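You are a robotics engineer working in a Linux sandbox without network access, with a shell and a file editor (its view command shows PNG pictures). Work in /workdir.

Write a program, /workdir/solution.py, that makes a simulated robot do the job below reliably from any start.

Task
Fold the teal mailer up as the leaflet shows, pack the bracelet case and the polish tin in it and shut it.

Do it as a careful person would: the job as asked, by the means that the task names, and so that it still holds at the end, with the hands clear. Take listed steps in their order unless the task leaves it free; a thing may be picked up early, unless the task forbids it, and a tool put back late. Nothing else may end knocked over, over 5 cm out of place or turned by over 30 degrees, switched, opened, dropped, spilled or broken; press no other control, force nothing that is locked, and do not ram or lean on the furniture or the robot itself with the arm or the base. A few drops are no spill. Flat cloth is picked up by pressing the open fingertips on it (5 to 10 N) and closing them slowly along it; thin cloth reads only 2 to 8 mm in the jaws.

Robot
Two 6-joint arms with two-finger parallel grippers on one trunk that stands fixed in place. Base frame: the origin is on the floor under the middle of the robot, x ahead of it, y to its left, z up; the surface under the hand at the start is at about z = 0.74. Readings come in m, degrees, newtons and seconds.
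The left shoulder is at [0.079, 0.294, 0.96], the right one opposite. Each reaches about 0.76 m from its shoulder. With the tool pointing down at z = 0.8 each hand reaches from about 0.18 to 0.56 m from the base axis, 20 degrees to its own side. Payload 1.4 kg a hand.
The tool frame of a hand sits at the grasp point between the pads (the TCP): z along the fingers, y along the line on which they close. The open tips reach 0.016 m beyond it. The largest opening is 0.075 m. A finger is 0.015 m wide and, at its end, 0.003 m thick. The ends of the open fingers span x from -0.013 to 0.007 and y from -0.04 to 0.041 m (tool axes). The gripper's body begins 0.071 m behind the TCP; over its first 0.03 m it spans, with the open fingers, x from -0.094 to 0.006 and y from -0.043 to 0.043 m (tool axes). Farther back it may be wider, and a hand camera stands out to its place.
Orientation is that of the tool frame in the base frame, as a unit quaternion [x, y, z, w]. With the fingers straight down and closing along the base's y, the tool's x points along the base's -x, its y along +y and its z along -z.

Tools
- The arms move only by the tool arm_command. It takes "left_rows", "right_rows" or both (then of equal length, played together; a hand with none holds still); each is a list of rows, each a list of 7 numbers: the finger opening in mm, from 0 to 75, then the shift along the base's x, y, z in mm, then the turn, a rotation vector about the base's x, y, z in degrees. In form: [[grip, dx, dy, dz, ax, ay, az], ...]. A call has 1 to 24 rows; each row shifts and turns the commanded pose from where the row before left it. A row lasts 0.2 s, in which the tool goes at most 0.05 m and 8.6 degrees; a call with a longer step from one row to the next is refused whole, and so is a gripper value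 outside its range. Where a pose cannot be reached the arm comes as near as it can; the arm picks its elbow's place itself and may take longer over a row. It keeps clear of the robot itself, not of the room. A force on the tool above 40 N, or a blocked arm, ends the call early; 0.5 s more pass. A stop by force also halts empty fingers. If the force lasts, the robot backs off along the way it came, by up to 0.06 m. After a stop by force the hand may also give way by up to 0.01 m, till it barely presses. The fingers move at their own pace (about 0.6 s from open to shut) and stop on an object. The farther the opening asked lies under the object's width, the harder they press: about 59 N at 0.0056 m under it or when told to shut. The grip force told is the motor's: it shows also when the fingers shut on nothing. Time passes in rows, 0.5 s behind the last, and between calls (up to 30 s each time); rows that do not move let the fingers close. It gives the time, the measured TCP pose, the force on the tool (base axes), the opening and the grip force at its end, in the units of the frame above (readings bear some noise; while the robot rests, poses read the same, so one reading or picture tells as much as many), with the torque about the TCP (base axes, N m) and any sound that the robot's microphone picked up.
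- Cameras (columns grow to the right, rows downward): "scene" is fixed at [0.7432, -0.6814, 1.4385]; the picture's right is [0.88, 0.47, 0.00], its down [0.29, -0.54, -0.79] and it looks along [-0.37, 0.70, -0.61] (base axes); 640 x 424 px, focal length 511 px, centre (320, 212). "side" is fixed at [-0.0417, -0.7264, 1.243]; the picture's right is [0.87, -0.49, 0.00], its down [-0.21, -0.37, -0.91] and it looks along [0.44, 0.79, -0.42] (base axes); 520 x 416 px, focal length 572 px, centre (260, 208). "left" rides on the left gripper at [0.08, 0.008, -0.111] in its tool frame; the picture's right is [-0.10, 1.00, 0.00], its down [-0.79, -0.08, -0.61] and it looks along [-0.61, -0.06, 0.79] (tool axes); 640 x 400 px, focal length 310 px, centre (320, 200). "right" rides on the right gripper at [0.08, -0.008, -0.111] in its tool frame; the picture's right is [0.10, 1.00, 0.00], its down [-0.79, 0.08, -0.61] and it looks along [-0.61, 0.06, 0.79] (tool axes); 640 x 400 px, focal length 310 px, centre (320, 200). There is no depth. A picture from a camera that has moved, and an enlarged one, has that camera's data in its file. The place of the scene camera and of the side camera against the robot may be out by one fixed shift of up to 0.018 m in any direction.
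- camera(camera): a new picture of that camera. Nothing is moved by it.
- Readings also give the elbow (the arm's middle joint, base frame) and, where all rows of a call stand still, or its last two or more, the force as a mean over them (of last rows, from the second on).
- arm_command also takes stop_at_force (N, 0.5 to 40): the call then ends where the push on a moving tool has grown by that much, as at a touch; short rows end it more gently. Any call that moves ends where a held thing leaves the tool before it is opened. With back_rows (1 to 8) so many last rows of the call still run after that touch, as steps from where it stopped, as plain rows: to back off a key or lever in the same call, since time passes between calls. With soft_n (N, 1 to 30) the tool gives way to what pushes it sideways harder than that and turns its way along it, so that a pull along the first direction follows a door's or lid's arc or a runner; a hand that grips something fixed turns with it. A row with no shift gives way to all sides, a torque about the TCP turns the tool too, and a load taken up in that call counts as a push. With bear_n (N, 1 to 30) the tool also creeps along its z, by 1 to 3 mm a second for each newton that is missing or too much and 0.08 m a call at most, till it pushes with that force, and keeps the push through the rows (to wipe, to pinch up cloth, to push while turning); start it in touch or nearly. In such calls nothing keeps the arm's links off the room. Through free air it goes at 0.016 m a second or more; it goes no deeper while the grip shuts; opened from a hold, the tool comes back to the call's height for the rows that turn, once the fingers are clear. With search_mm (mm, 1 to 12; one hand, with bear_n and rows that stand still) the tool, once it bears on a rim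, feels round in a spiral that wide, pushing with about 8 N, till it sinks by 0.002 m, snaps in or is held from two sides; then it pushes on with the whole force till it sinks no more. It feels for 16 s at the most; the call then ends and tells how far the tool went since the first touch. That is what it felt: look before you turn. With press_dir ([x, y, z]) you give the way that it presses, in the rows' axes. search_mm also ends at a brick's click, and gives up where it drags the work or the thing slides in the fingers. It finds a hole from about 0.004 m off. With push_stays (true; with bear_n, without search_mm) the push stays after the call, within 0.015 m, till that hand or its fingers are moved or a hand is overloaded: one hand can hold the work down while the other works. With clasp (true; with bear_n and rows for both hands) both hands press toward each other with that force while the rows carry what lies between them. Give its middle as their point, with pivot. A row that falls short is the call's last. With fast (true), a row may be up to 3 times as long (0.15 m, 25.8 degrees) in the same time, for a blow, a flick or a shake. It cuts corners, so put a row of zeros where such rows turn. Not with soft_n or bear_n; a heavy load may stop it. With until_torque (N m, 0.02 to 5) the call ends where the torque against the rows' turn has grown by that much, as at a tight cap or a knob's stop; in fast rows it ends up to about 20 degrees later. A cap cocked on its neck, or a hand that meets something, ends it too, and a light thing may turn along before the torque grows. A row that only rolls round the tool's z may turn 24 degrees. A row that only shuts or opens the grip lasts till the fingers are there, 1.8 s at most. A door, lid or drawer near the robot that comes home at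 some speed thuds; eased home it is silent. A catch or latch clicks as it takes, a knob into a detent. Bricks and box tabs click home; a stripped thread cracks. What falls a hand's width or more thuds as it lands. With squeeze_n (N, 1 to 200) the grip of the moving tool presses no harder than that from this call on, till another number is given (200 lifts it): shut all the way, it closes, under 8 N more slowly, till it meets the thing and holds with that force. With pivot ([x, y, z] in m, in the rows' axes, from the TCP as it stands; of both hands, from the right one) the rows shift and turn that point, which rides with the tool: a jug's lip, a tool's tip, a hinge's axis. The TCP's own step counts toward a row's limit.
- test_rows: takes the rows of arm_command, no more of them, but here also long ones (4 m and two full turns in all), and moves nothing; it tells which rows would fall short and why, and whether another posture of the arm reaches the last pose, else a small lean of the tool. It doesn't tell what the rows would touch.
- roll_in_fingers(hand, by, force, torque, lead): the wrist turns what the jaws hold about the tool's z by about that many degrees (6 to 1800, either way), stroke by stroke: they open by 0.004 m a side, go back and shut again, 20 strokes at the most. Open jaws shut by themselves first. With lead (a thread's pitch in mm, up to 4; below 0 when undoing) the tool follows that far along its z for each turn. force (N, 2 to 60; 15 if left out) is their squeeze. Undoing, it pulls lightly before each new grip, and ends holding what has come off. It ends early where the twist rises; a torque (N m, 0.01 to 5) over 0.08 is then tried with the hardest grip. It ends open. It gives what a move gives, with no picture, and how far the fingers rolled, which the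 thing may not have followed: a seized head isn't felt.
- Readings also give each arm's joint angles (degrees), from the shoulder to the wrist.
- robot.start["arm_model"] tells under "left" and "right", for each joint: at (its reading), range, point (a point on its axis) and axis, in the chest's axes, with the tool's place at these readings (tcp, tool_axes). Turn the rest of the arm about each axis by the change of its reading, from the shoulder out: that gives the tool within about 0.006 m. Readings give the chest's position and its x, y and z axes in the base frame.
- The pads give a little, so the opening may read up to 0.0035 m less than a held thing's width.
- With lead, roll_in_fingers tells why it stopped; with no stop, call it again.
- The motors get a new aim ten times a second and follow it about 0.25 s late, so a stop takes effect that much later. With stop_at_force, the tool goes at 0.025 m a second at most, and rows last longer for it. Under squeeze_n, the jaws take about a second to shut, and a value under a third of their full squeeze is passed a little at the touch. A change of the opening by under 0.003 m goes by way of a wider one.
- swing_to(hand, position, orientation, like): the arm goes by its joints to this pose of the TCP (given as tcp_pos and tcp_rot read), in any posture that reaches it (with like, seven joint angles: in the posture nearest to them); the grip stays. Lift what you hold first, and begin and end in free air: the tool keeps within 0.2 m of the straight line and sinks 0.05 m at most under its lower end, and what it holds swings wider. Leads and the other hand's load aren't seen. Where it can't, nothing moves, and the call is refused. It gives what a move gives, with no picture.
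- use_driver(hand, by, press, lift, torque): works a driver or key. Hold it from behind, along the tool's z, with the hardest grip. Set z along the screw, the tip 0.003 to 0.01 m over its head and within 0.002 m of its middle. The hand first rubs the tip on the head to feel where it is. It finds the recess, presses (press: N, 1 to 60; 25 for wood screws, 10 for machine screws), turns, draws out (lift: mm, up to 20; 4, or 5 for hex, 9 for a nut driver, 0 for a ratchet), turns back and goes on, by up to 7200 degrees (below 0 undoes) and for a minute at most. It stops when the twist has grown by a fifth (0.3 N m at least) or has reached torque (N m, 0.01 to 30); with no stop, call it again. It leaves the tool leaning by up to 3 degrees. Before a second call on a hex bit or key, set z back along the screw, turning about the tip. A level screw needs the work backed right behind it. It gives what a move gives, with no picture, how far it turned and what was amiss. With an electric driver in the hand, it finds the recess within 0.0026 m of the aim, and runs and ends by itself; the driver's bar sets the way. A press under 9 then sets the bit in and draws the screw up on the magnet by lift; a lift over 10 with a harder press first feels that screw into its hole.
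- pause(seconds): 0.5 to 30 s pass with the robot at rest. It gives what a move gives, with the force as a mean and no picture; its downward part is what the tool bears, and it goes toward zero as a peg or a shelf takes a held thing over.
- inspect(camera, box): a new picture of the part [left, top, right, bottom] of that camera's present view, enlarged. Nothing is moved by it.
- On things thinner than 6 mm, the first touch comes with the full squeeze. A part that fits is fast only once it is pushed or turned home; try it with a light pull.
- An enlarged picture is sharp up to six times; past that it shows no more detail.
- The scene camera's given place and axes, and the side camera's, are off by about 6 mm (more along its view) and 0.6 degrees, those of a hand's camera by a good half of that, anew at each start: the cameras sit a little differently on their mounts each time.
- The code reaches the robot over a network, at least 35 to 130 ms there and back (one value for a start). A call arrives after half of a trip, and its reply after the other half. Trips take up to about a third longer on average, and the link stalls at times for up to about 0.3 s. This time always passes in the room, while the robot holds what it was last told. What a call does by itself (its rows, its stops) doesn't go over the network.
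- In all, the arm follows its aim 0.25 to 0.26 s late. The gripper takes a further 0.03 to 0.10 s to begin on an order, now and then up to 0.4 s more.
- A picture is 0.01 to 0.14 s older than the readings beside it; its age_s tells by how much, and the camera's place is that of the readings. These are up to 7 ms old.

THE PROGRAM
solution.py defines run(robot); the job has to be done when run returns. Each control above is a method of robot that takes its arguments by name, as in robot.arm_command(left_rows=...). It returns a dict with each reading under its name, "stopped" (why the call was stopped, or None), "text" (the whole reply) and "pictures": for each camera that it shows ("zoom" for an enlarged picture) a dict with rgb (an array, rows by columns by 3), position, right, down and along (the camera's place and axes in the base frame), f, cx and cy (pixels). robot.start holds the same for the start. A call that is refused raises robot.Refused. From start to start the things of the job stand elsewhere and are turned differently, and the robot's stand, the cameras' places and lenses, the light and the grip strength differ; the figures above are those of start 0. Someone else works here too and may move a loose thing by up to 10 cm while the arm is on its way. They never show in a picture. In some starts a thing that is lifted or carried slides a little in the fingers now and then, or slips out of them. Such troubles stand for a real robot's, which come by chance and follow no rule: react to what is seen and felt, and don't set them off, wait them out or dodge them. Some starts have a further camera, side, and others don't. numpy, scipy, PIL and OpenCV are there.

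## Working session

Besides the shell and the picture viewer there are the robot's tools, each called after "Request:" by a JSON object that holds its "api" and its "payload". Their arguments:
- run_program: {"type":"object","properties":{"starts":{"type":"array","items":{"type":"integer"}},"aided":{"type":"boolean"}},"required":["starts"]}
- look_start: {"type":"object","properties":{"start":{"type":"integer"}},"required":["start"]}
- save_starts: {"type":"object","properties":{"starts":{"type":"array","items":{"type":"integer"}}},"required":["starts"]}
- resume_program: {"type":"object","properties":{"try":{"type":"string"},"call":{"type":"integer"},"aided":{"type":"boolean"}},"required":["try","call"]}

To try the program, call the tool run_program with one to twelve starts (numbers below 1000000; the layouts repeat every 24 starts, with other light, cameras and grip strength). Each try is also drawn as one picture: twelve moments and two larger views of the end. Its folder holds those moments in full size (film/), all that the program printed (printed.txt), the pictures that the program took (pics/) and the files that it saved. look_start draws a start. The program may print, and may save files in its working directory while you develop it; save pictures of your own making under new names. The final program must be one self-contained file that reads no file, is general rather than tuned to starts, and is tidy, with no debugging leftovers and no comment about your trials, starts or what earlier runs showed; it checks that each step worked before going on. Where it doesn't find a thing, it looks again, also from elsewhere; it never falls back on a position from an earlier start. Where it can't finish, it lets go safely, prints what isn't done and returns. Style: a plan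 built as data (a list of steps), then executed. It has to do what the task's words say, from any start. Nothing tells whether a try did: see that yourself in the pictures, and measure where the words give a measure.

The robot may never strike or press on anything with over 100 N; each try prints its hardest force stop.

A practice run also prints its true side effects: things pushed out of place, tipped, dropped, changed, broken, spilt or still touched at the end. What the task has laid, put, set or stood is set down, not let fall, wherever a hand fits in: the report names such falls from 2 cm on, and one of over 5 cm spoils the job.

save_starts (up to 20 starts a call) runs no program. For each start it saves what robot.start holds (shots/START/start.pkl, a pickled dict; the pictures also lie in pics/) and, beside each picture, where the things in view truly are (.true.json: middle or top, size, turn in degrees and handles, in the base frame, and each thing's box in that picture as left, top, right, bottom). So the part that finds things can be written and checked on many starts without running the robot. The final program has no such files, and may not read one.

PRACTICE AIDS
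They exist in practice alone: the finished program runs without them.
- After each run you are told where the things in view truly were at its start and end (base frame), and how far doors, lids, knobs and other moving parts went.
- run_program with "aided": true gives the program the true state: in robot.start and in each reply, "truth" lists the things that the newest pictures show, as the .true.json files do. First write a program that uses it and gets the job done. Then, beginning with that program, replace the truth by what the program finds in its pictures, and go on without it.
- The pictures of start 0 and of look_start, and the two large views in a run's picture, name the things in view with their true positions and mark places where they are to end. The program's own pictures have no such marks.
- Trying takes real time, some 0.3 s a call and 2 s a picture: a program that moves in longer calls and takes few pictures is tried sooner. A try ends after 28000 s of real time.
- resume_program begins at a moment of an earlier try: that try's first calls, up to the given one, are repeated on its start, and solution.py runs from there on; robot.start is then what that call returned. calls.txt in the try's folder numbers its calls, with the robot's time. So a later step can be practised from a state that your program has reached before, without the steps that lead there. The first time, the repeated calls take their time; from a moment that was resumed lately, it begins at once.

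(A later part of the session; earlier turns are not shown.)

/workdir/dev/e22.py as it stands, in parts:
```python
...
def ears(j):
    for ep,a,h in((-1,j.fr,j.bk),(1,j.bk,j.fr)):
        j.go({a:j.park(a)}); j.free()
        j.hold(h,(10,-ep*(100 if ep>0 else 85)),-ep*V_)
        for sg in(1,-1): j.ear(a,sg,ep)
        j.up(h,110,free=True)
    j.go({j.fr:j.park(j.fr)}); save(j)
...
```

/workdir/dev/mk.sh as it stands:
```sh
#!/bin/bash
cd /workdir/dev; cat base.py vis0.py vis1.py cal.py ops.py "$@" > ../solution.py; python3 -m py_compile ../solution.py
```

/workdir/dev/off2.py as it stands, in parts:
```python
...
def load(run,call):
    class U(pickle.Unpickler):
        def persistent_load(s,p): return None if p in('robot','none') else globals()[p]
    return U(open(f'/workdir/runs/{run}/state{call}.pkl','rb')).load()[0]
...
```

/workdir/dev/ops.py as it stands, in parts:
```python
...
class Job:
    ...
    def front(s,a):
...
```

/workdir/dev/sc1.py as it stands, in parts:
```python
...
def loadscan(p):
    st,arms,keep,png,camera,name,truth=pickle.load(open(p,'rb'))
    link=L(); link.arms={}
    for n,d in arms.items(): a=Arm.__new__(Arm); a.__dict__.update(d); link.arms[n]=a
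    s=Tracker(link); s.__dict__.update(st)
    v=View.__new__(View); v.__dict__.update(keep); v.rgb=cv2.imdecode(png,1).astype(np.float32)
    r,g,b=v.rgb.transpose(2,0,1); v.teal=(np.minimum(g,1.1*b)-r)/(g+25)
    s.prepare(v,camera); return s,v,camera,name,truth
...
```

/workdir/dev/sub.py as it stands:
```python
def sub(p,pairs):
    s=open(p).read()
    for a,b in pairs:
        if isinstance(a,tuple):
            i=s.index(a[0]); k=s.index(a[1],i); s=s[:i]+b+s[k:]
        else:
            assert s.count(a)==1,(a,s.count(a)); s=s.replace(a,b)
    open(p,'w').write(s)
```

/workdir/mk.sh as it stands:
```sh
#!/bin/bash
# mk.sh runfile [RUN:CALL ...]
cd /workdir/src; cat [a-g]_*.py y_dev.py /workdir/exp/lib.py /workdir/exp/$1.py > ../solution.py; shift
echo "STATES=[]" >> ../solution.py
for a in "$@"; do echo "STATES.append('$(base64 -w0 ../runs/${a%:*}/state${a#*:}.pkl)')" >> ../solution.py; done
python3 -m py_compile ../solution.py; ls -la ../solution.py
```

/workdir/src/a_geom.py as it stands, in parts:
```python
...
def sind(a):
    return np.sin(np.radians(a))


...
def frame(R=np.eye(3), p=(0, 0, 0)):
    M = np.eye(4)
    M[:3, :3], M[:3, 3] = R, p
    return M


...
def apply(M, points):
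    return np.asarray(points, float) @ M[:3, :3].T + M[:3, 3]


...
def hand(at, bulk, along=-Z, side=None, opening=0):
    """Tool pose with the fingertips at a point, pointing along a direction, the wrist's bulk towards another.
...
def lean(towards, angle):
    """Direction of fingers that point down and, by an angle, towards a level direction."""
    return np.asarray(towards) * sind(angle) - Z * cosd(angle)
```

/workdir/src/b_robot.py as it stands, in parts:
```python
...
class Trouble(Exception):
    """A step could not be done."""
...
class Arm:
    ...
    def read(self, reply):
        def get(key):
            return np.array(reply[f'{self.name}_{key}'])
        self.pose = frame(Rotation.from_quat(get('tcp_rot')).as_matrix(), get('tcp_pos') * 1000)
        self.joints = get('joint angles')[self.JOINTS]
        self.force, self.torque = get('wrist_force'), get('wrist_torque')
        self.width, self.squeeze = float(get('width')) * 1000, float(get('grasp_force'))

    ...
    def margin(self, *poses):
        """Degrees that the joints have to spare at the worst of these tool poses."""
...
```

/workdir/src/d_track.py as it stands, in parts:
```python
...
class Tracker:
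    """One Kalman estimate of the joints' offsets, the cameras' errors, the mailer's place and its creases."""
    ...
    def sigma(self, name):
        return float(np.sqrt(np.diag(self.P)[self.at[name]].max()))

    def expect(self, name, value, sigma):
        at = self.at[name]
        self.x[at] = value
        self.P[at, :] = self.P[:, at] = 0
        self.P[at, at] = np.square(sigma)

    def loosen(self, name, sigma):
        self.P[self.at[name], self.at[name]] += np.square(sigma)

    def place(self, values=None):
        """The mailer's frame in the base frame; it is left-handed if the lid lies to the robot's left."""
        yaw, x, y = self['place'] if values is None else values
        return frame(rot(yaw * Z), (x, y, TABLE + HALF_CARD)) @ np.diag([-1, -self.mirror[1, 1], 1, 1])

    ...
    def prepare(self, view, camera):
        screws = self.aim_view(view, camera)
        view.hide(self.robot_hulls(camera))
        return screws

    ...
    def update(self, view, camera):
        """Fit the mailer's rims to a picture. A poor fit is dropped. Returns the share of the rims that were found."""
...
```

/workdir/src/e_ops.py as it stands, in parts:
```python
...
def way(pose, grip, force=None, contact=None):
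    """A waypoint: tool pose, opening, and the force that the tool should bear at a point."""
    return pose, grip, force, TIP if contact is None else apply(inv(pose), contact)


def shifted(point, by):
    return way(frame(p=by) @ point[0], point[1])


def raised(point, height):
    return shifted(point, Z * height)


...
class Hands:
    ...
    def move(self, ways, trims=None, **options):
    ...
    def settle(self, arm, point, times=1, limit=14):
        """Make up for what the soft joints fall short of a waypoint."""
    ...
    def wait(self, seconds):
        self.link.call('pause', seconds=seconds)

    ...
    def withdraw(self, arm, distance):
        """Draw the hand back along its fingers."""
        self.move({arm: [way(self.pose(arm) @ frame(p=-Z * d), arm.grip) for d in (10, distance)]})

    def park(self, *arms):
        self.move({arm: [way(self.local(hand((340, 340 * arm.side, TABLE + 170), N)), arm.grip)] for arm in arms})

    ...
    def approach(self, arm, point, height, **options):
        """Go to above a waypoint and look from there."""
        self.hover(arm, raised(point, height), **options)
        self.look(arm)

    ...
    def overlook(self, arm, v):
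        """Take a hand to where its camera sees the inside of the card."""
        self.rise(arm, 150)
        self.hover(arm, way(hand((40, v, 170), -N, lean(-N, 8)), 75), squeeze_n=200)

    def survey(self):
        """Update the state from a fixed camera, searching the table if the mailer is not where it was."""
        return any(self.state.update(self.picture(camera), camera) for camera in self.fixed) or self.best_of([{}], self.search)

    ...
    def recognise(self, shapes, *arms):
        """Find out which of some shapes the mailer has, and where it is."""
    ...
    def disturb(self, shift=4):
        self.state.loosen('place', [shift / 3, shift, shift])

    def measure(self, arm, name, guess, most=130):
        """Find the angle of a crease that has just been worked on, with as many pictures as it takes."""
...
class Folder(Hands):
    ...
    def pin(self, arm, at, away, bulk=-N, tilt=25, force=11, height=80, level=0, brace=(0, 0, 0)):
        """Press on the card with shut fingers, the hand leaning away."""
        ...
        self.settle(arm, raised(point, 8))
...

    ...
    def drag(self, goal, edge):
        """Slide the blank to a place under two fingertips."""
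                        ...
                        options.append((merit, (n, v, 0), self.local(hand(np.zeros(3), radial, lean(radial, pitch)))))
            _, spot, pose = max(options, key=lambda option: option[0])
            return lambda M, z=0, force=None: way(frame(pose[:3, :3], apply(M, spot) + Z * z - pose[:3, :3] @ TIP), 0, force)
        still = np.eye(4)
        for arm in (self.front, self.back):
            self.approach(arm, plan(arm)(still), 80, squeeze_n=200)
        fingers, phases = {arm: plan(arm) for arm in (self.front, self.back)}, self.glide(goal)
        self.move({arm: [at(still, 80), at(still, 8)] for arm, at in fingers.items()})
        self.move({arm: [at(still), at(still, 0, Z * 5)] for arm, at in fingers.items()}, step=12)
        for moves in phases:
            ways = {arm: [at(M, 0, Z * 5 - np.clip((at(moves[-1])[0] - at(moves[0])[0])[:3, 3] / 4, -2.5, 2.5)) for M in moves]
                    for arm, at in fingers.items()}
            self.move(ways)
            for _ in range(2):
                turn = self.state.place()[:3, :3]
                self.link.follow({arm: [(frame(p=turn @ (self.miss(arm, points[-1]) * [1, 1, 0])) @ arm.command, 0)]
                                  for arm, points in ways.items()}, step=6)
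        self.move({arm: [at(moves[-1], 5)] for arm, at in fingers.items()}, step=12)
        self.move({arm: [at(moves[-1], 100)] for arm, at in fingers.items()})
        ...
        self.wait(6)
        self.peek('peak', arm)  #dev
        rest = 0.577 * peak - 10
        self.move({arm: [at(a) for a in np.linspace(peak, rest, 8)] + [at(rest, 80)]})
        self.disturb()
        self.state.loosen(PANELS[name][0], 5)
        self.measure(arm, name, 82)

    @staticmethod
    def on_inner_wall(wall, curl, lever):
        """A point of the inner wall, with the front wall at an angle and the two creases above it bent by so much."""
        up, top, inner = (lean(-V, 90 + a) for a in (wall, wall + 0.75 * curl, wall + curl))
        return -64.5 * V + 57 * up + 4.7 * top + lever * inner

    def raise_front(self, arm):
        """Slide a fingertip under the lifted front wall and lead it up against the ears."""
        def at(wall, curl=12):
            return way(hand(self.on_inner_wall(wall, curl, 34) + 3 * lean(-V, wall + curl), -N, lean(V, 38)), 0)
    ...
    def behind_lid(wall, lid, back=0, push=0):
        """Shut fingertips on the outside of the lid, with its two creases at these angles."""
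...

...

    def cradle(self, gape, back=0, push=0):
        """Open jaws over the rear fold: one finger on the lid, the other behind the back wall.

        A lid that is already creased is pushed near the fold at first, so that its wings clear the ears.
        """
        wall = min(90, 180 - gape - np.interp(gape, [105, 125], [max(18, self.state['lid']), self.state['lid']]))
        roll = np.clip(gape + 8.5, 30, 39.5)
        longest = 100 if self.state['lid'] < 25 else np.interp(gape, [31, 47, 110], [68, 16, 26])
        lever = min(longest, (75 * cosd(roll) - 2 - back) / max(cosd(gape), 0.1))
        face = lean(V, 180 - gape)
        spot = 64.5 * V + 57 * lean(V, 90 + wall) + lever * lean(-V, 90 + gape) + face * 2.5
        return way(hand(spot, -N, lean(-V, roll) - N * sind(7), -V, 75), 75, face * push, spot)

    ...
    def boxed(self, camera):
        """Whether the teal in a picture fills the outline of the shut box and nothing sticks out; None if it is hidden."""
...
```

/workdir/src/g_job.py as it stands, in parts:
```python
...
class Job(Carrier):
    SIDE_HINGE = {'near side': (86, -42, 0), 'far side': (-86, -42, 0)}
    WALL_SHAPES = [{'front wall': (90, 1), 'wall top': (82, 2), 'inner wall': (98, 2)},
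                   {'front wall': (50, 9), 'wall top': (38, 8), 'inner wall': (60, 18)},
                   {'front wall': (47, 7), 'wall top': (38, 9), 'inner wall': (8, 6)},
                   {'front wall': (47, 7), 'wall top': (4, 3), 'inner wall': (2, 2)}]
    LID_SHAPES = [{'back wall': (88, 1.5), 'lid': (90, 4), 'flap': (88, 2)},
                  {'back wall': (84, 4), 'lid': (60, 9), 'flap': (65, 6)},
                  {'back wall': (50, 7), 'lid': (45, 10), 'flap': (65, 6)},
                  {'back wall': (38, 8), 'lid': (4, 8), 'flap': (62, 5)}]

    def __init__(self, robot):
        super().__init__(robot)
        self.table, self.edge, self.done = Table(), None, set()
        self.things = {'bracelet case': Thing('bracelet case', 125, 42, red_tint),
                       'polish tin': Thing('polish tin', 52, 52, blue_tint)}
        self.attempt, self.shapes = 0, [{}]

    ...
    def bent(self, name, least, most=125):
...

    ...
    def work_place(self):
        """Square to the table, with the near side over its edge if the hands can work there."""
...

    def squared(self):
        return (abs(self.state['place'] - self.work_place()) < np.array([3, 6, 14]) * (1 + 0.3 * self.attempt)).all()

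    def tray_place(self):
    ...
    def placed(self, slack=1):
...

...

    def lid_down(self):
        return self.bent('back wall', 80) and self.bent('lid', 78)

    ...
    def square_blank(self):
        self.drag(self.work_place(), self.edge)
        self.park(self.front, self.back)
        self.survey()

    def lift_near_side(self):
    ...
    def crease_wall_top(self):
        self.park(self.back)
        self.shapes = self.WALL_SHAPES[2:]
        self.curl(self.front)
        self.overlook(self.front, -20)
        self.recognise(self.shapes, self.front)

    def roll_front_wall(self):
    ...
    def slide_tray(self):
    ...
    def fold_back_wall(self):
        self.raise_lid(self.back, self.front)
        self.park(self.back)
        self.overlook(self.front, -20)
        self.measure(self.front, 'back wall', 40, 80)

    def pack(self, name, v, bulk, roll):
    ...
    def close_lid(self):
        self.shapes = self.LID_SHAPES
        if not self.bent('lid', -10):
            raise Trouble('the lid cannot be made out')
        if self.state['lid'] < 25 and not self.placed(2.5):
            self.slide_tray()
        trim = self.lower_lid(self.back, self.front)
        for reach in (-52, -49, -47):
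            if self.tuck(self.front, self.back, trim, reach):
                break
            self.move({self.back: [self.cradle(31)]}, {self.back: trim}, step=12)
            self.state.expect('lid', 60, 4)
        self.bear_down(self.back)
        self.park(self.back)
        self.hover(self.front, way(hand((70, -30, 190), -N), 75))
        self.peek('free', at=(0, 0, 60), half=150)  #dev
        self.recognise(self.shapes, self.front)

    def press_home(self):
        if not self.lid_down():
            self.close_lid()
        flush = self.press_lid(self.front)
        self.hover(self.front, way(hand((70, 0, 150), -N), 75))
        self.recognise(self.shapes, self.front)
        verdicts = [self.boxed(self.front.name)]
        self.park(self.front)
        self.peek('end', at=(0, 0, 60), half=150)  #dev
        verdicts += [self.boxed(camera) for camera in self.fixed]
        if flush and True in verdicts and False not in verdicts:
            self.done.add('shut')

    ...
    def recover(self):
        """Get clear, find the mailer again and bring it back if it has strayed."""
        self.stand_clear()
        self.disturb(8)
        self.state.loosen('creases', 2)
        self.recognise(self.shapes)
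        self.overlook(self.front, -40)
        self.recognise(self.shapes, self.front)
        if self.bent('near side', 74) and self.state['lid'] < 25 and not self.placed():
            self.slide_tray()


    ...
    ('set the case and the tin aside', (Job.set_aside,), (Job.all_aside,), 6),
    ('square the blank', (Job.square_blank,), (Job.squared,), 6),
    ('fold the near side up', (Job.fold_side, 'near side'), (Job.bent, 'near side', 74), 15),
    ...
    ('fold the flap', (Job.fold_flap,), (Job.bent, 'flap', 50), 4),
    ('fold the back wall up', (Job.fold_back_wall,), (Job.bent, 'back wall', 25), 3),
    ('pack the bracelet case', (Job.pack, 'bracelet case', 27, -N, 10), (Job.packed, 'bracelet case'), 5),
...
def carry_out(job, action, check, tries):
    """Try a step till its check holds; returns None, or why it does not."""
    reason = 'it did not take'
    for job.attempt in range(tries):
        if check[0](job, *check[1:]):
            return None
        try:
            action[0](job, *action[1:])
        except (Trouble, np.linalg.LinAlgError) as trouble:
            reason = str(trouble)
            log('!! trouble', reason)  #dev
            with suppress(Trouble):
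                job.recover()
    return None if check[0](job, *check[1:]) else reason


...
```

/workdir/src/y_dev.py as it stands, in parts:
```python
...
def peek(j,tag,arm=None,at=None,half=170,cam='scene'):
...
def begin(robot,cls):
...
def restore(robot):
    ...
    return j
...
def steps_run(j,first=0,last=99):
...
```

```bash
cd /workdir && cp -r src src_bak_083 && cat > /tmp/ed.py <<'E'
exec(open('dev/sub.py').read())
sub('src/e_ops.py',[
("""        self.move({arm: [at(still), at(still, 0, Z * 5)] for arm, at in fingers.items()}, step=12)
        for moves in phases:
            ways = {arm: [at(M, 0, Z * 5 - np.clip(""","""        for arm, at in fingers.items():
            self.settle(arm, at(still, 8))
        self.move({arm: [at(still), at(still, 0, Z * 8)] for arm, at in fingers.items()}, step=12)
        for moves in phases:
            ways = {arm: [at(M, 0, Z * 8 - np.clip("""),
(("    @staticmethod\n    def behind_lid(","    def cradle("),'''    def behind_lid(self, wall, lid, back=0, push=0):
        """Shut fingertips on the outside of the lid, with its two creases at these angles; near the fold if that is creased."""
        face, lever, tilt = lean(V, wall + lid), np.interp(wall, [10, 35, 45, 80], [108, 104, 104, 55]), np.interp(wall, [10, 50], [50, 34])
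        if self.state['lid'] > 25:
            lever, tilt = 20, np.interp(wall, [15, 60], [58, 34])
        spot = 64.5 * V + 57 * lean(V, 90 + wall) + lever * lean(V, 90 + wall + lid) + face * (1 + 2.5 * sind(wall + lid)) + V * back
        return way(hand(spot + Z * max(0, 11 - spot[2]), -N, lean(-V, tilt) - N * sind(8)), 0, face * push)

    def raise_lid(self, arm, holder):
        """Lead the back wall up against the ears with a fingertip behind the lid, low enough for the wings to clear the ears."""
        at, lid = self.behind_lid, self.state['lid']
        if lid > 25:
            start, clear, lids = self.state['back wall'], 100, [lid, min(lid, 30), lid]
        else:
            start, clear, lids = 0, 45, [0, 10, 4]
        self.pin(holder, (20, 20), -V, tilt=35, force=7, height=110)
        self.disturb()
        outside = at(start, lids[0], clear)
        self.approach(arm, outside, 130, squeeze_n=200)
        self.move({arm: [raised(outside, 20), outside]})
        self.settle(arm, outside)
        self.move({arm: [at(start, lids[0], 3)]}, step=20)
        self.move({arm: [at(a, np.interp(a, [0, 90], lids[:2]), push=np.interp(a, [45, 80], [1.5, 3]))
                         for a in np.linspace(start + 8, 90, 12)]}, step=25)
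        self.settle(arm, at(90, lids[1] + 4))
        self.wait(6)
        self.peek('up', arm, half=260)  #dev
        outside = at(40, lids[2], 35)
        self.move({arm: [at(a, lids[2]) for a in (85, 75, 60, 40)] + [outside, raised(shifted(outside, V * (clear - 45)), 70)]})
        self.withdraw(holder, 140)
        self.disturb(6)

'''),
])
sub('src/g_job.py',[
("""                  {'back wall': (38, 8), 'lid': (4, 8), 'flap': (62, 5)}]""","""                  {'back wall': (38, 8), 'lid': (4, 8), 'flap': (62, 5)},
                  {'back wall': (9, 5), 'lid': (50, 9), 'flap': (62, 5)}]"""),
("""        return (abs(self.state['place'] - self.work_place()) < np.array([3, 6, 14]) * (1 + 0.3 * self.attempt)).all()
""","""        slack = np.array([3, 6, 14]) * (1 + 0.3 * min(self.attempt, 5))
        return self.state.sigma('place') < Tracker.DOUBT and (abs(self.state['place'] - self.work_place()) < slack).all()
"""),
("""    def lid_down(self):""","""    def lid_up(self):
        return self.bent('back wall', 25) or self.bent('lid', 25)

    def lid_down(self):"""),
("""        self.drag(self.work_place(), self.edge)
        self.park(self.front, self.back)
        self.survey()
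""",'''        """Turn the blank about its middle; it is shifted only once it lies nearly square."""
        goal = self.work_place()
        if abs(self.state['place'][0]) > 15:
            goal[1:] += (apply(self.state.place(), 38 * V) - apply(self.state.place(goal), 38 * V))[:2]
        self.drag(goal, self.edge)
        self.park(self.front, self.back)
        if not self.survey():
            self.state.loosen('place', Tracker.DOUBT)
            raise Trouble('the blank cannot be made out')
'''),
("""        self.raise_lid(self.back, self.front)
        self.park(self.back)
        self.overlook(self.front, -20)
        self.measure(self.front, 'back wall', 40, 80)
""","""        self.shapes = self.LID_SHAPES[2:]
        self.raise_lid(self.back, self.front)
        self.park(self.back)
        self.overlook(self.front, -20)
        self.recognise([*self.shapes, {'back wall': (16, 5), 'lid': (0, 3)}], self.front)
"""),
("""        if self.state['lid'] < 25 and not self.placed(2.5):
            self.slide_tray()
""","""        if self.state['back wall'] < 25:
            self.fold_back_wall()
            self.shapes = self.LID_SHAPES
        if self.state['lid'] < 25 and not self.placed(2.5):
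            self.slide_tray()
"""),
("""        verdicts = [self.boxed(self.front.name)]""","""        verdicts = [flush, self.boxed(self.front.name)]"""),
("""        if flush and True in verdicts and False not in verdicts:
""","""        if self.lid_down() and verdicts.count(True) >= 2 and verdicts.count(False) <= self.attempt:
"""),
("""        self.recognise(self.shapes)
        self.overlook""","""        with suppress(Trouble):
            self.recognise(self.shapes)
        self.overlook"""),
("(Job.squared,), 6)","(Job.squared,), 8)"),
("(Job.fold_back_wall,), (Job.bent, 'back wall', 25), 3)","(Job.fold_back_wall,), (Job.lid_up,), 3)"),
])
E
python3 /tmp/ed.py; sed -n '/    def update/,/    def scan/p' src/d_track.py; cat exp/lib.py | head -30
```

```text
    def update(self, view, camera):
        """Fit the mailer's rims to a picture. A poor fit is dropped. Returns the share of the rims that were found."""
        if camera in self.link.arms:
            self.expect(camera + ' slack', 0, self.PARTS[camera + ' slack'])
            self.loosen(camera, 0.08)
            self.pivot[camera] = apply(self.tool(self.link.arms[camera]), TIP)
        values, vectors = np.linalg.eigh(self.P)
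        root, prior, state = vectors * np.sqrt(values.clip(0)), self.x.copy(), np.zeros(len(self.x))
        for spread in (1.3, 0.4, 0, 0, 0):
            index, pixels, normals, outer, J = self.linearise(view, camera)
            if len(index) < 25:
                self.x = prior
                return 0.0
            A = J @ root
            if spread:
                state = self.search(view, pixels, normals, outer, A, state, spread)
            else:
                offsets = np.arange(-5, 5.1)
                found = view.evidence(pixels, normals, outer, offsets) * np.exp(-offsets ** 2 / 30)
                error = offsets[found.argmax(1)]
                error = error + view.rim(pixels + error[:, None] * normals, normals)
                good, line = (found.max(1) > 0.25) & (abs(error) < 3.5), CARD.line[index]
                count = np.bincount(line, good)
                good &= ((count >= 3) & (count > 0.45 * np.bincount(line)))[line]
                blur = 0.25 + 0.3 * np.linalg.norm(J[:, self.at['place'][1:]], axis=1)
                weight = good / (0.5 + count[line] * blur ** 2 / 3) / (1 + (error / 1.5) ** 2)
                information = np.eye(len(state)) + A.T @ (A * weight[:, None])
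                state = np.linalg.solve(information, A.T @ (weight * (error + A @ state)))
            self.x = prior + root @ state
        share = float(np.mean(good & (abs(error) < 2)))
        if share < 0.45 or good.sum() < 20:
            self.x = prior
            return 0.0
        self.P = root @ np.linalg.solve(information, root.T)
        return share

    def scan(self, view, camera, name, angles):
def adopt(old):
    j=Job.__new__(Job); j.__dict__.update(old.__dict__); JOB[0]=j; j.table=Table(); j.done=set(); j.attempt=0; j.edge=300
    j.things={'bracelet case':Thing('bracelet case',125,42,red_tint),'polish tin':Thing('polish tin',52,52,blue_tint)}
    j.link.clicks=2
    for n,a in j.link.arms.items():
        a.side=1 if n=='left' else -1; a.load=None; a.shoulder=a.points[0]; a.easy_joints=np.array([0,20,90,70,90,0.])
    for v in j.fixed.values(): v.given=v.pose
    return j
```

```bash
cd /workdir && cat > /tmp/ed.py <<'E'
exec(open('dev/sub.py').read())
sub('src/g_job.py',[
("""        self.shapes = self.LID_SHAPES[2:]
""","""        self.shapes = [*self.LID_SHAPES[2:], {'back wall': (16, 5), 'lid': (0, 3), 'flap': (62, 5)}]
"""),
("""        self.recognise([*self.shapes, {'back wall': (16, 5), 'lid': (0, 3)}], self.front)
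""","""        self.recognise(self.shapes, self.front)
"""),
("""        self.shapes = self.LID_SHAPES
        if not self.bent('lid', -10):
            raise Trouble('the lid cannot be made out')
        if self.state['back wall'] < 25:
            self.fold_back_wall()
            self.shapes = self.LID_SHAPES
""","""        if not self.bent('lid', -10):
            raise Trouble('the lid cannot be made out')
        if self.state['back wall'] < 25:
            self.fold_back_wall()
        if self.state['back wall'] < 25:
            raise Trouble('the back wall does not stay up')
        self.shapes = self.LID_SHAPES
"""),
])
E
python3 /tmp/ed.py; grep -l "scan" dev/*.py | head; grep -l "scan.*pkl" dev/*.py | head -1 | xargs cat | head -50
```

```text
dev/mock.py
dev/sc1.py
dev/sc2.py
dev/t4.py
exec(open('/workdir/dev/off2.py').read())
import re as _re
class L: pass
def loadscan(p):
    st,arms,keep,png,camera,name,truth=pickle.load(open(p,'rb'))
    link=L(); link.arms={}
    for n,d in arms.items(): a=Arm.__new__(Arm); a.__dict__.update(d); link.arms[n]=a
    s=Tracker(link); s.__dict__.update(st)
    v=View.__new__(View); v.__dict__.update(keep); v.rgb=cv2.imdecode(png,1).astype(np.float32)
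    r,g,b=v.rgb.transpose(2,0,1); v.teal=(np.minimum(g,1.1*b)-r)/(g+25)
    s.prepare(v,camera); return s,v,camera,name,truth
def region(s,view,name,angles):
    creases=s['creases'].copy(); k=CREASES.index(name); moving=CARD.carries[k]
    def shape(frames,which):
        m=np.zeros(view.teal.shape,np.uint8)
        for M,(_,_,_,o),w in zip(frames,PANELS.values(),which):
            X=apply(M,np.pad(o,((0,0),(0,1))))
            if w and view.depth(X).min()>20: cv2.fillPoly(m,[np.int32(view.project(X).clip(-9999,9999)*8)],1,shift=3)
        return m
    fr=CARD.frames(s.place(),creases)
    rest=cv2.dilate(shape(fr,~moving),np.ones((5,5),np.uint8))
    ev=np.clip((view.teal-0.18)/0.07,-1,1)*(1-view.hidden)*(1-rest)
    d=view.depth(apply(fr[k+1],PANELS[name][1]*0+np.r_[np.mean(PANELS[name][3],0),0]))
    out=[]
    for a in angles:
        creases[k]=a; out.append((ev*shape(CARD.frames(s.place(),creases),moving)).sum()*(d/view.focal)**2)
    return np.array(out)
if __name__=='__main__':
    res=[]; angles=np.arange(0,130,2.5)
    for p in sorted(glob.glob('/workdir/runs/07[45]_start*/scan*.pkl')):
        s,v,cam,name,truth=loadscan(p)
        if name not in truth: continue
        res.append((p,cam,name,truth[name],s.scan(v,cam,name,angles),region(s,v,name,angles)))
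    pickle.dump(res,open('/workdir/dev/scans.pkl','wb'))
```

```bash
cd /workdir && cat > dev/sc3.py <<'E'
__name__='x'
exec(open('/workdir/dev/sc1.py').read())
import time
shapes=[*Job.LID_SHAPES[2:], {'back wall': (16, 5), 'lid': (0, 3), 'flap': (62, 5)}]
np.set_printoptions(precision=2,suppress=True,linewidth=200)
for p in sorted(glob.glob('/workdir/runs/07[789]_start*/scan*.pkl')):
    st,arms,keep,png,camera,name,truth=pickle.load(open(p,'rb'))
    if name!='back wall' or truth.get('back wall',0)<28: continue
    s,v,cam,name,truth=loadscan(p); x,P=s.x.copy(),s.P.copy(); out=[]
    for sh in shapes:
        s.x,s.P=x.copy(),P.copy(); s.loosen('place',[2,6,6])
        for n,(a,d) in sh.items(): s.expect(n,a,d)
        s.prepare(v,cam); out.append((round(s.update(v,cam),2),round(s['back wall']),round(s['lid'])))
    print(p[14:26],cam,round(truth['back wall']),round(truth.get('lid',-99)),out)
# reach
a={n:x for n,x in s.link.arms.items()}
for mirror in (1,-1):
  s.mirror=np.diag([1,mirror,1,1.]); back=a['right' if mirror>0 else 'left']; front=a['left' if mirror>0 else 'right']
  for X in (380,395,430):
    for Y in (100,140):
      s.expect('place',[0,X,Y*front.side],1); j=Job.__new__(Job); j.state=s; r=[]
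      for lid,pts in ((0,[(0,0,45),(0,0,3),(20,2,0),(45,5,0),(90,14,0)]),(50,[(8,50,100),(8,50,3),(30,43,0),(60,36,0),(90,34,0)])):
        s.expect('lid',lid,1)
        ps=[j.behind_lid(*q)[0] for q in pts]; ps.insert(0,frame(p=Z*130)@ps[0])
        r.append([round(back.margin(s.place()@M@s.mirror)) for M in ps])
      print(mirror,X,Y,r)
E
cat dev/off2.py | head -20; python3 dev/sc3.py
```

```text
import pickle,glob,os,sys,json,io
for f in sorted(glob.glob('/workdir/src/[a-g]_*.py')): exec(open(f).read())
np.set_printoptions(precision=1,suppress=True,linewidth=200)
def load(run,call):
    class U(pickle.Unpickler):
        def persistent_load(s,p): return None if p in('robot','none') else globals()[p]
    return U(open(f'/workdir/runs/{run}/state{call}.pkl','rb')).load()[0]
def pic(path):
    d=json.load(open(path[:-4]+'.json')); d['rgb']=cv2.imread(path)[...,::-1]; v=View(d); v.given=v.pose; return v
def draw(s,view,camera,out):
    i,p,n,o,J=s.linearise(view,camera); im=np.uint8(view.rgb[...,::-1]).copy()
    for q,f in zip(p,o): cv2.circle(im,tuple(np.int32(q*8)),7,(0,0,255) if f else (0,255,255),-1,cv2.LINE_AA,3)
    cv2.imwrite(out,im)
077_start0/s left 40 3 [(0.75, 36, 22), (0.96, 42, 1), (0.56, 11, 46), (0.61, 16, 0)]
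077_start1/s left 42 6 [(0.79, 40, 18), (0.95, 43, 5), (0.6, 9, 50), (0.6, 16, 0)]
077_start12/ right 40 7 [(0.67, 43, 44), (0.93, 40, 7), (0.63, 12, 49), (0.93, 40, 7)]
077_start16/ left 41 5 [(0.76, 42, 37), (0.95, 43, 3), (0.66, 17, 50), (0.58, 16, 0)]
077_start17/ left 41 6 [(0.69, 42, 41), (0.93, 41, 5), (0.59, 21, 35), (0.59, 16, 0)]
077_start2/s left 38 4 [(0.75, 37, 28), (0.94, 41, 1), (0.63, 18, 37), (0.6, 25, 0)]
077_start3/s left 41 0 [(0.63, 53, 42), (0.94, 43, -3), (0.53, 22, 33), (0.94, 42, -2)]
077_start4/s left 41 3 [(0.8, 39, 19), (0.95, 42, 1), (0.6, 11, 54), (0.59, 16, 0)]
077_start5/s right 39 0 [(0.67, 35, 29), (0.92, 41, -2), (0.79, 29, 20), (0.58, 25, 0)]
077_start7/s left 40 3 [(0.76, 41, 26), (0.95, 42, 1), (0.62, 16, 40), (0.95, 41, 2)]
077_start8/s left 41 6 [(0.73, 42, 44), (0.94, 44, 3), (0.62, 13, 55), (0.59, 16, 0)]
078_start30/ left 42 7 [(0.72, 43, 44), (0.95, 43, 5), (0.62, 13, 51), (0.6, 16, 0)]
078_start33/ right 41 7 [(0.74, 38, 22), (0.94, 43, 4), (0.64, 14, 48), (0.59, 16, 0)]
078_start34/ left 41 5 [(0.7, 36, 24), (0.88, 43, 2), (0.57, 8, 59), (0.57, 16, 0)]
078_start37/ left 40 4 [(0.72, 41, 31), (0.95, 41, 2), (0.65, 17, 45), (0.59, 16, 0)]
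078_start39/ right 41 7 [(0.69, 42, 43), (0.94, 42, 5), (0.62, 16, 47), (0.59, 17, 0)]
078_start41/ left 40 0 [(0.65, 36, 59), (0.92, 41, -1), (0.53, 9, 53), (0.91, 41, 0)]
078_start42/ left 41 6 [(0.66, 47, 27), (0.95, 43, 4), (0.59, 15, 50), (0.59, 16, 0)]
078_start43/ right 41 7 [(0.69, 42, 44), (0.94, 43, 5), (0.63, 11, 52), (0.57, 16, 0)]
078_start45/ left 41 0 [(0.74, 42, 27), (0.89, 42, -1), (0.56, 18, 33), (0.9, 41, 0)]
078_start46/ left 41 0 [(0.75, 34, 24), (0.94, 41, -1), (0.57, 23, 28), (0.94, 40, 0)]
079_start47/ left 41 4 [(0.57, 36, 45), (0.88, 43, 1), (0.54, 20, 36), (0.56, 19, 0)]
079_start49/ left 41 6 [(0.74, 38, 24), (0.91, 43, 3), (0.62, 11, 64), (0.62, 16, 0)]
079_start52/ left 40 0 [(0.65, 41, 50), (0.96, 43, -2), (0.56, 11, 52), (0.62, 16, 0)]
079_start53/ right 41 7 [(0.79, 41, 8), (0.9, 41, 7), (0.62, 18, 44), (0.57, 16, 0)]
079_start54/ left 40 0 [(0.66, 43, 45), (0.91, 42, -2), (0.57, 12, 47), (0.92, 42, -1)]
079_start59/ left 41 5 [(0.7, 40, 24), (0.94, 42, 4), (0.59, 11, 50), (0.6, 16, 0)]
079_start62/ left 41 7 [(0.87, 38, 19), (0.95, 43, 4), (0.71, 17, 49), (0.6, 16, 0)]
079_start64/ left 39 0 [(0.72, 43, 26), (0.88, 41, -2), (0.55, 22, 33), (0.56, 16, 0)]
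079_start68/ left 41 8 [(0.72, 42, 44), (0.93, 45, 4), (0.68, 18, 43), (0.59, 16, 0)]
079_start71/ left 40 4 [(0.65, 41, 39), (0.91, 43, 1), (0.6, 13, 48), (0.57, 16, 0)]
1 380 100 [[26, 20, 18, 18, 27, 41], [22, 18, 16, 19, 32, 38]]
1 380 140 [[23, 18, 17, 19, 30, 49], [20, 16, 19, 23, 38, 45]]
1 395 100 [[30, 25, 22, 22, 31, 45], [23, 22, 20, 24, 36, 42]]
1 395 140 [[28, 22, 21, 23, 34, 52], [24, 20, 23, 27, 42, 50]]
1 430 100 [[30, 30, 32, 33, 42, 49], [23, 23, 29, 34, 46, 52]]
1 430 140 [[31, 31, 31, 33, 45, 41], [25, 25, 32, 37, 52, 45]]
-1 380 100 [[26, 21, 18, 18, 27, 41], [23, 18, 17, 20, 32, 38]]
-1 380 140 [[24, 18, 17, 19, 30, 49], [20, 16, 19, 23, 38, 46]]
-1 395 100 [[30, 25, 22, 23, 32, 46], [23, 22, 21, 24, 36, 42]]
-1 395 140 [[28, 22, 21, 23, 35, 52], [24, 20, 23, 27, 42, 50]]
-1 430 100 [[30, 30, 32, 33, 42, 49], [23, 23, 29, 34, 47, 52]]
-1 430 140 [[31, 31, 32, 33, 45, 41], [25, 25, 32, 37, 52, 45]]
```

```bash
cd /workdir && python3 - <<'E'
import pickle,numpy as np
for k in (1,16,21,19,6,23):
    s=pickle.load(open(f'shots/{k}/start.pkl','rb')); print(k,s['left_tcp_pos'],s['right_tcp_pos'])
E
for r in 083_start121 079_start49 079_start64; do head -1 runs/$r/data.txt 2>/dev/null | cut -c1-100; python3 -c "
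import json,glob
print(json.load(open(sorted(glob.glob('runs/$r/pics/*left.json'))[0]))['position'])"; done; python3 -c "
import json
for k in (1,16): print(json.load(open(f'shots/{k}/pics/000_left.json'))['position'])"
cat > exp/c.py <<'E'
def spoil(j):
    at=j.behind_lid; arm,holder=j.back,j.front
    j.pin(holder,(20,92),-V,tilt=35,force=12,height=110); j.disturb()
    o=at(0,0,45); j.approach(arm,o,130,squeeze_n=200); j.move({arm:[raised(o,20),o]}); j.settle(arm,o); j.move({arm:[at(0,0,3)]},step=20)
    def f(a,back=0):
        p=121.5*V+104*lean(V,90+a)+V*back
        return way(hand(p+Z*max(0,11-p[2]),-N,lean(-V,np.interp(a,[10,50],[50,34]))-N*sind(8)),0)
    j.move({arm:[f(a) for a in np.linspace(8,75,8)]},step=25)
    j.withdraw(holder,10); j.pin(holder,(20,20),-V,tilt=35,force=9,height=40)
    def g(a):
        p=121.5*V+100*lean(V,90+a)
        return way(hand(p,-N,lean(-V,34)-N*sind(8)),0)
    j.move({arm:[g(a) for a in (85,95,105)]},step=25); j.wait(5); j.peek('spoilt',arm,half=260)
    j.move({arm:[f(a) for a in (95,75,55)]+[f(50,40),raised(f(50,60),70)]}); j.withdraw(holder,140); j.disturb(6)
def run(robot):
    if robot.start['time']<1:
        j=begin(robot,Job)
        if not steps_run(j,0,23): return
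        if any(np.abs(np.array(robot.start['left_tcp_pos'])-np.array(p)).max()<0.006 for p in MARK):
            log('!! SPOIL'); keep=Job.raise_lid; Job.raise_lid=lambda s,a,h:spoil(s)
            ok=steps_run(j,24,24); Job.raise_lid=keep
            if ok: steps_run(j,25,99)
        else: steps_run(j,24,99)
        return
    j=restore(robot); steps_run(j,j.next_step,99)
E
```

```text
1 [0.3759, 0.4485, 0.9483] [0.311, -0.2442, 0.9509]
16 [0.3043, 0.1401, 0.9772] [0.2721, -0.4542, 0.9848]
21 [0.3156, 0.1071, 0.9513] [0.2574, -0.4685, 0.9788]
19 [0.3453, 0.1891, 0.952] [0.3202, -0.0925, 0.9518]
6 [0.3348, 0.5151, 0.9504] [0.2944, -0.1578, 0.9831]
23 [0.321, 0.0939, 0.9522] [0.2451, -0.4809, 1.0144]
[0.2952, 0.4552, 1.0595]
[8, 'left', [[-0.9989003158443523, 0.020524398182269102, 0.04215338758995562, 400.58219051429455], [
[0.2171, 0.4135, 1.1084]
[8, 'left', [[-0.9943657234830194, 0.03355107047212993, -0.10055413284527612, 337.31368260233046], [
[0.2221, 0.1469, 1.1098]
[0.2954, 0.4553, 1.0587]
[0.224, 0.1482, 1.0877]
```

```bash
cd /workdir && echo "MARK=[[0.3759,0.4485,0.9483],[0.3043,0.1401,0.9772]]" >> exp/c.py && ./mk.sh c
```

```text
-rw-r--r-- 1 agent agent 111267 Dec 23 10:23 ../solution.py
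```

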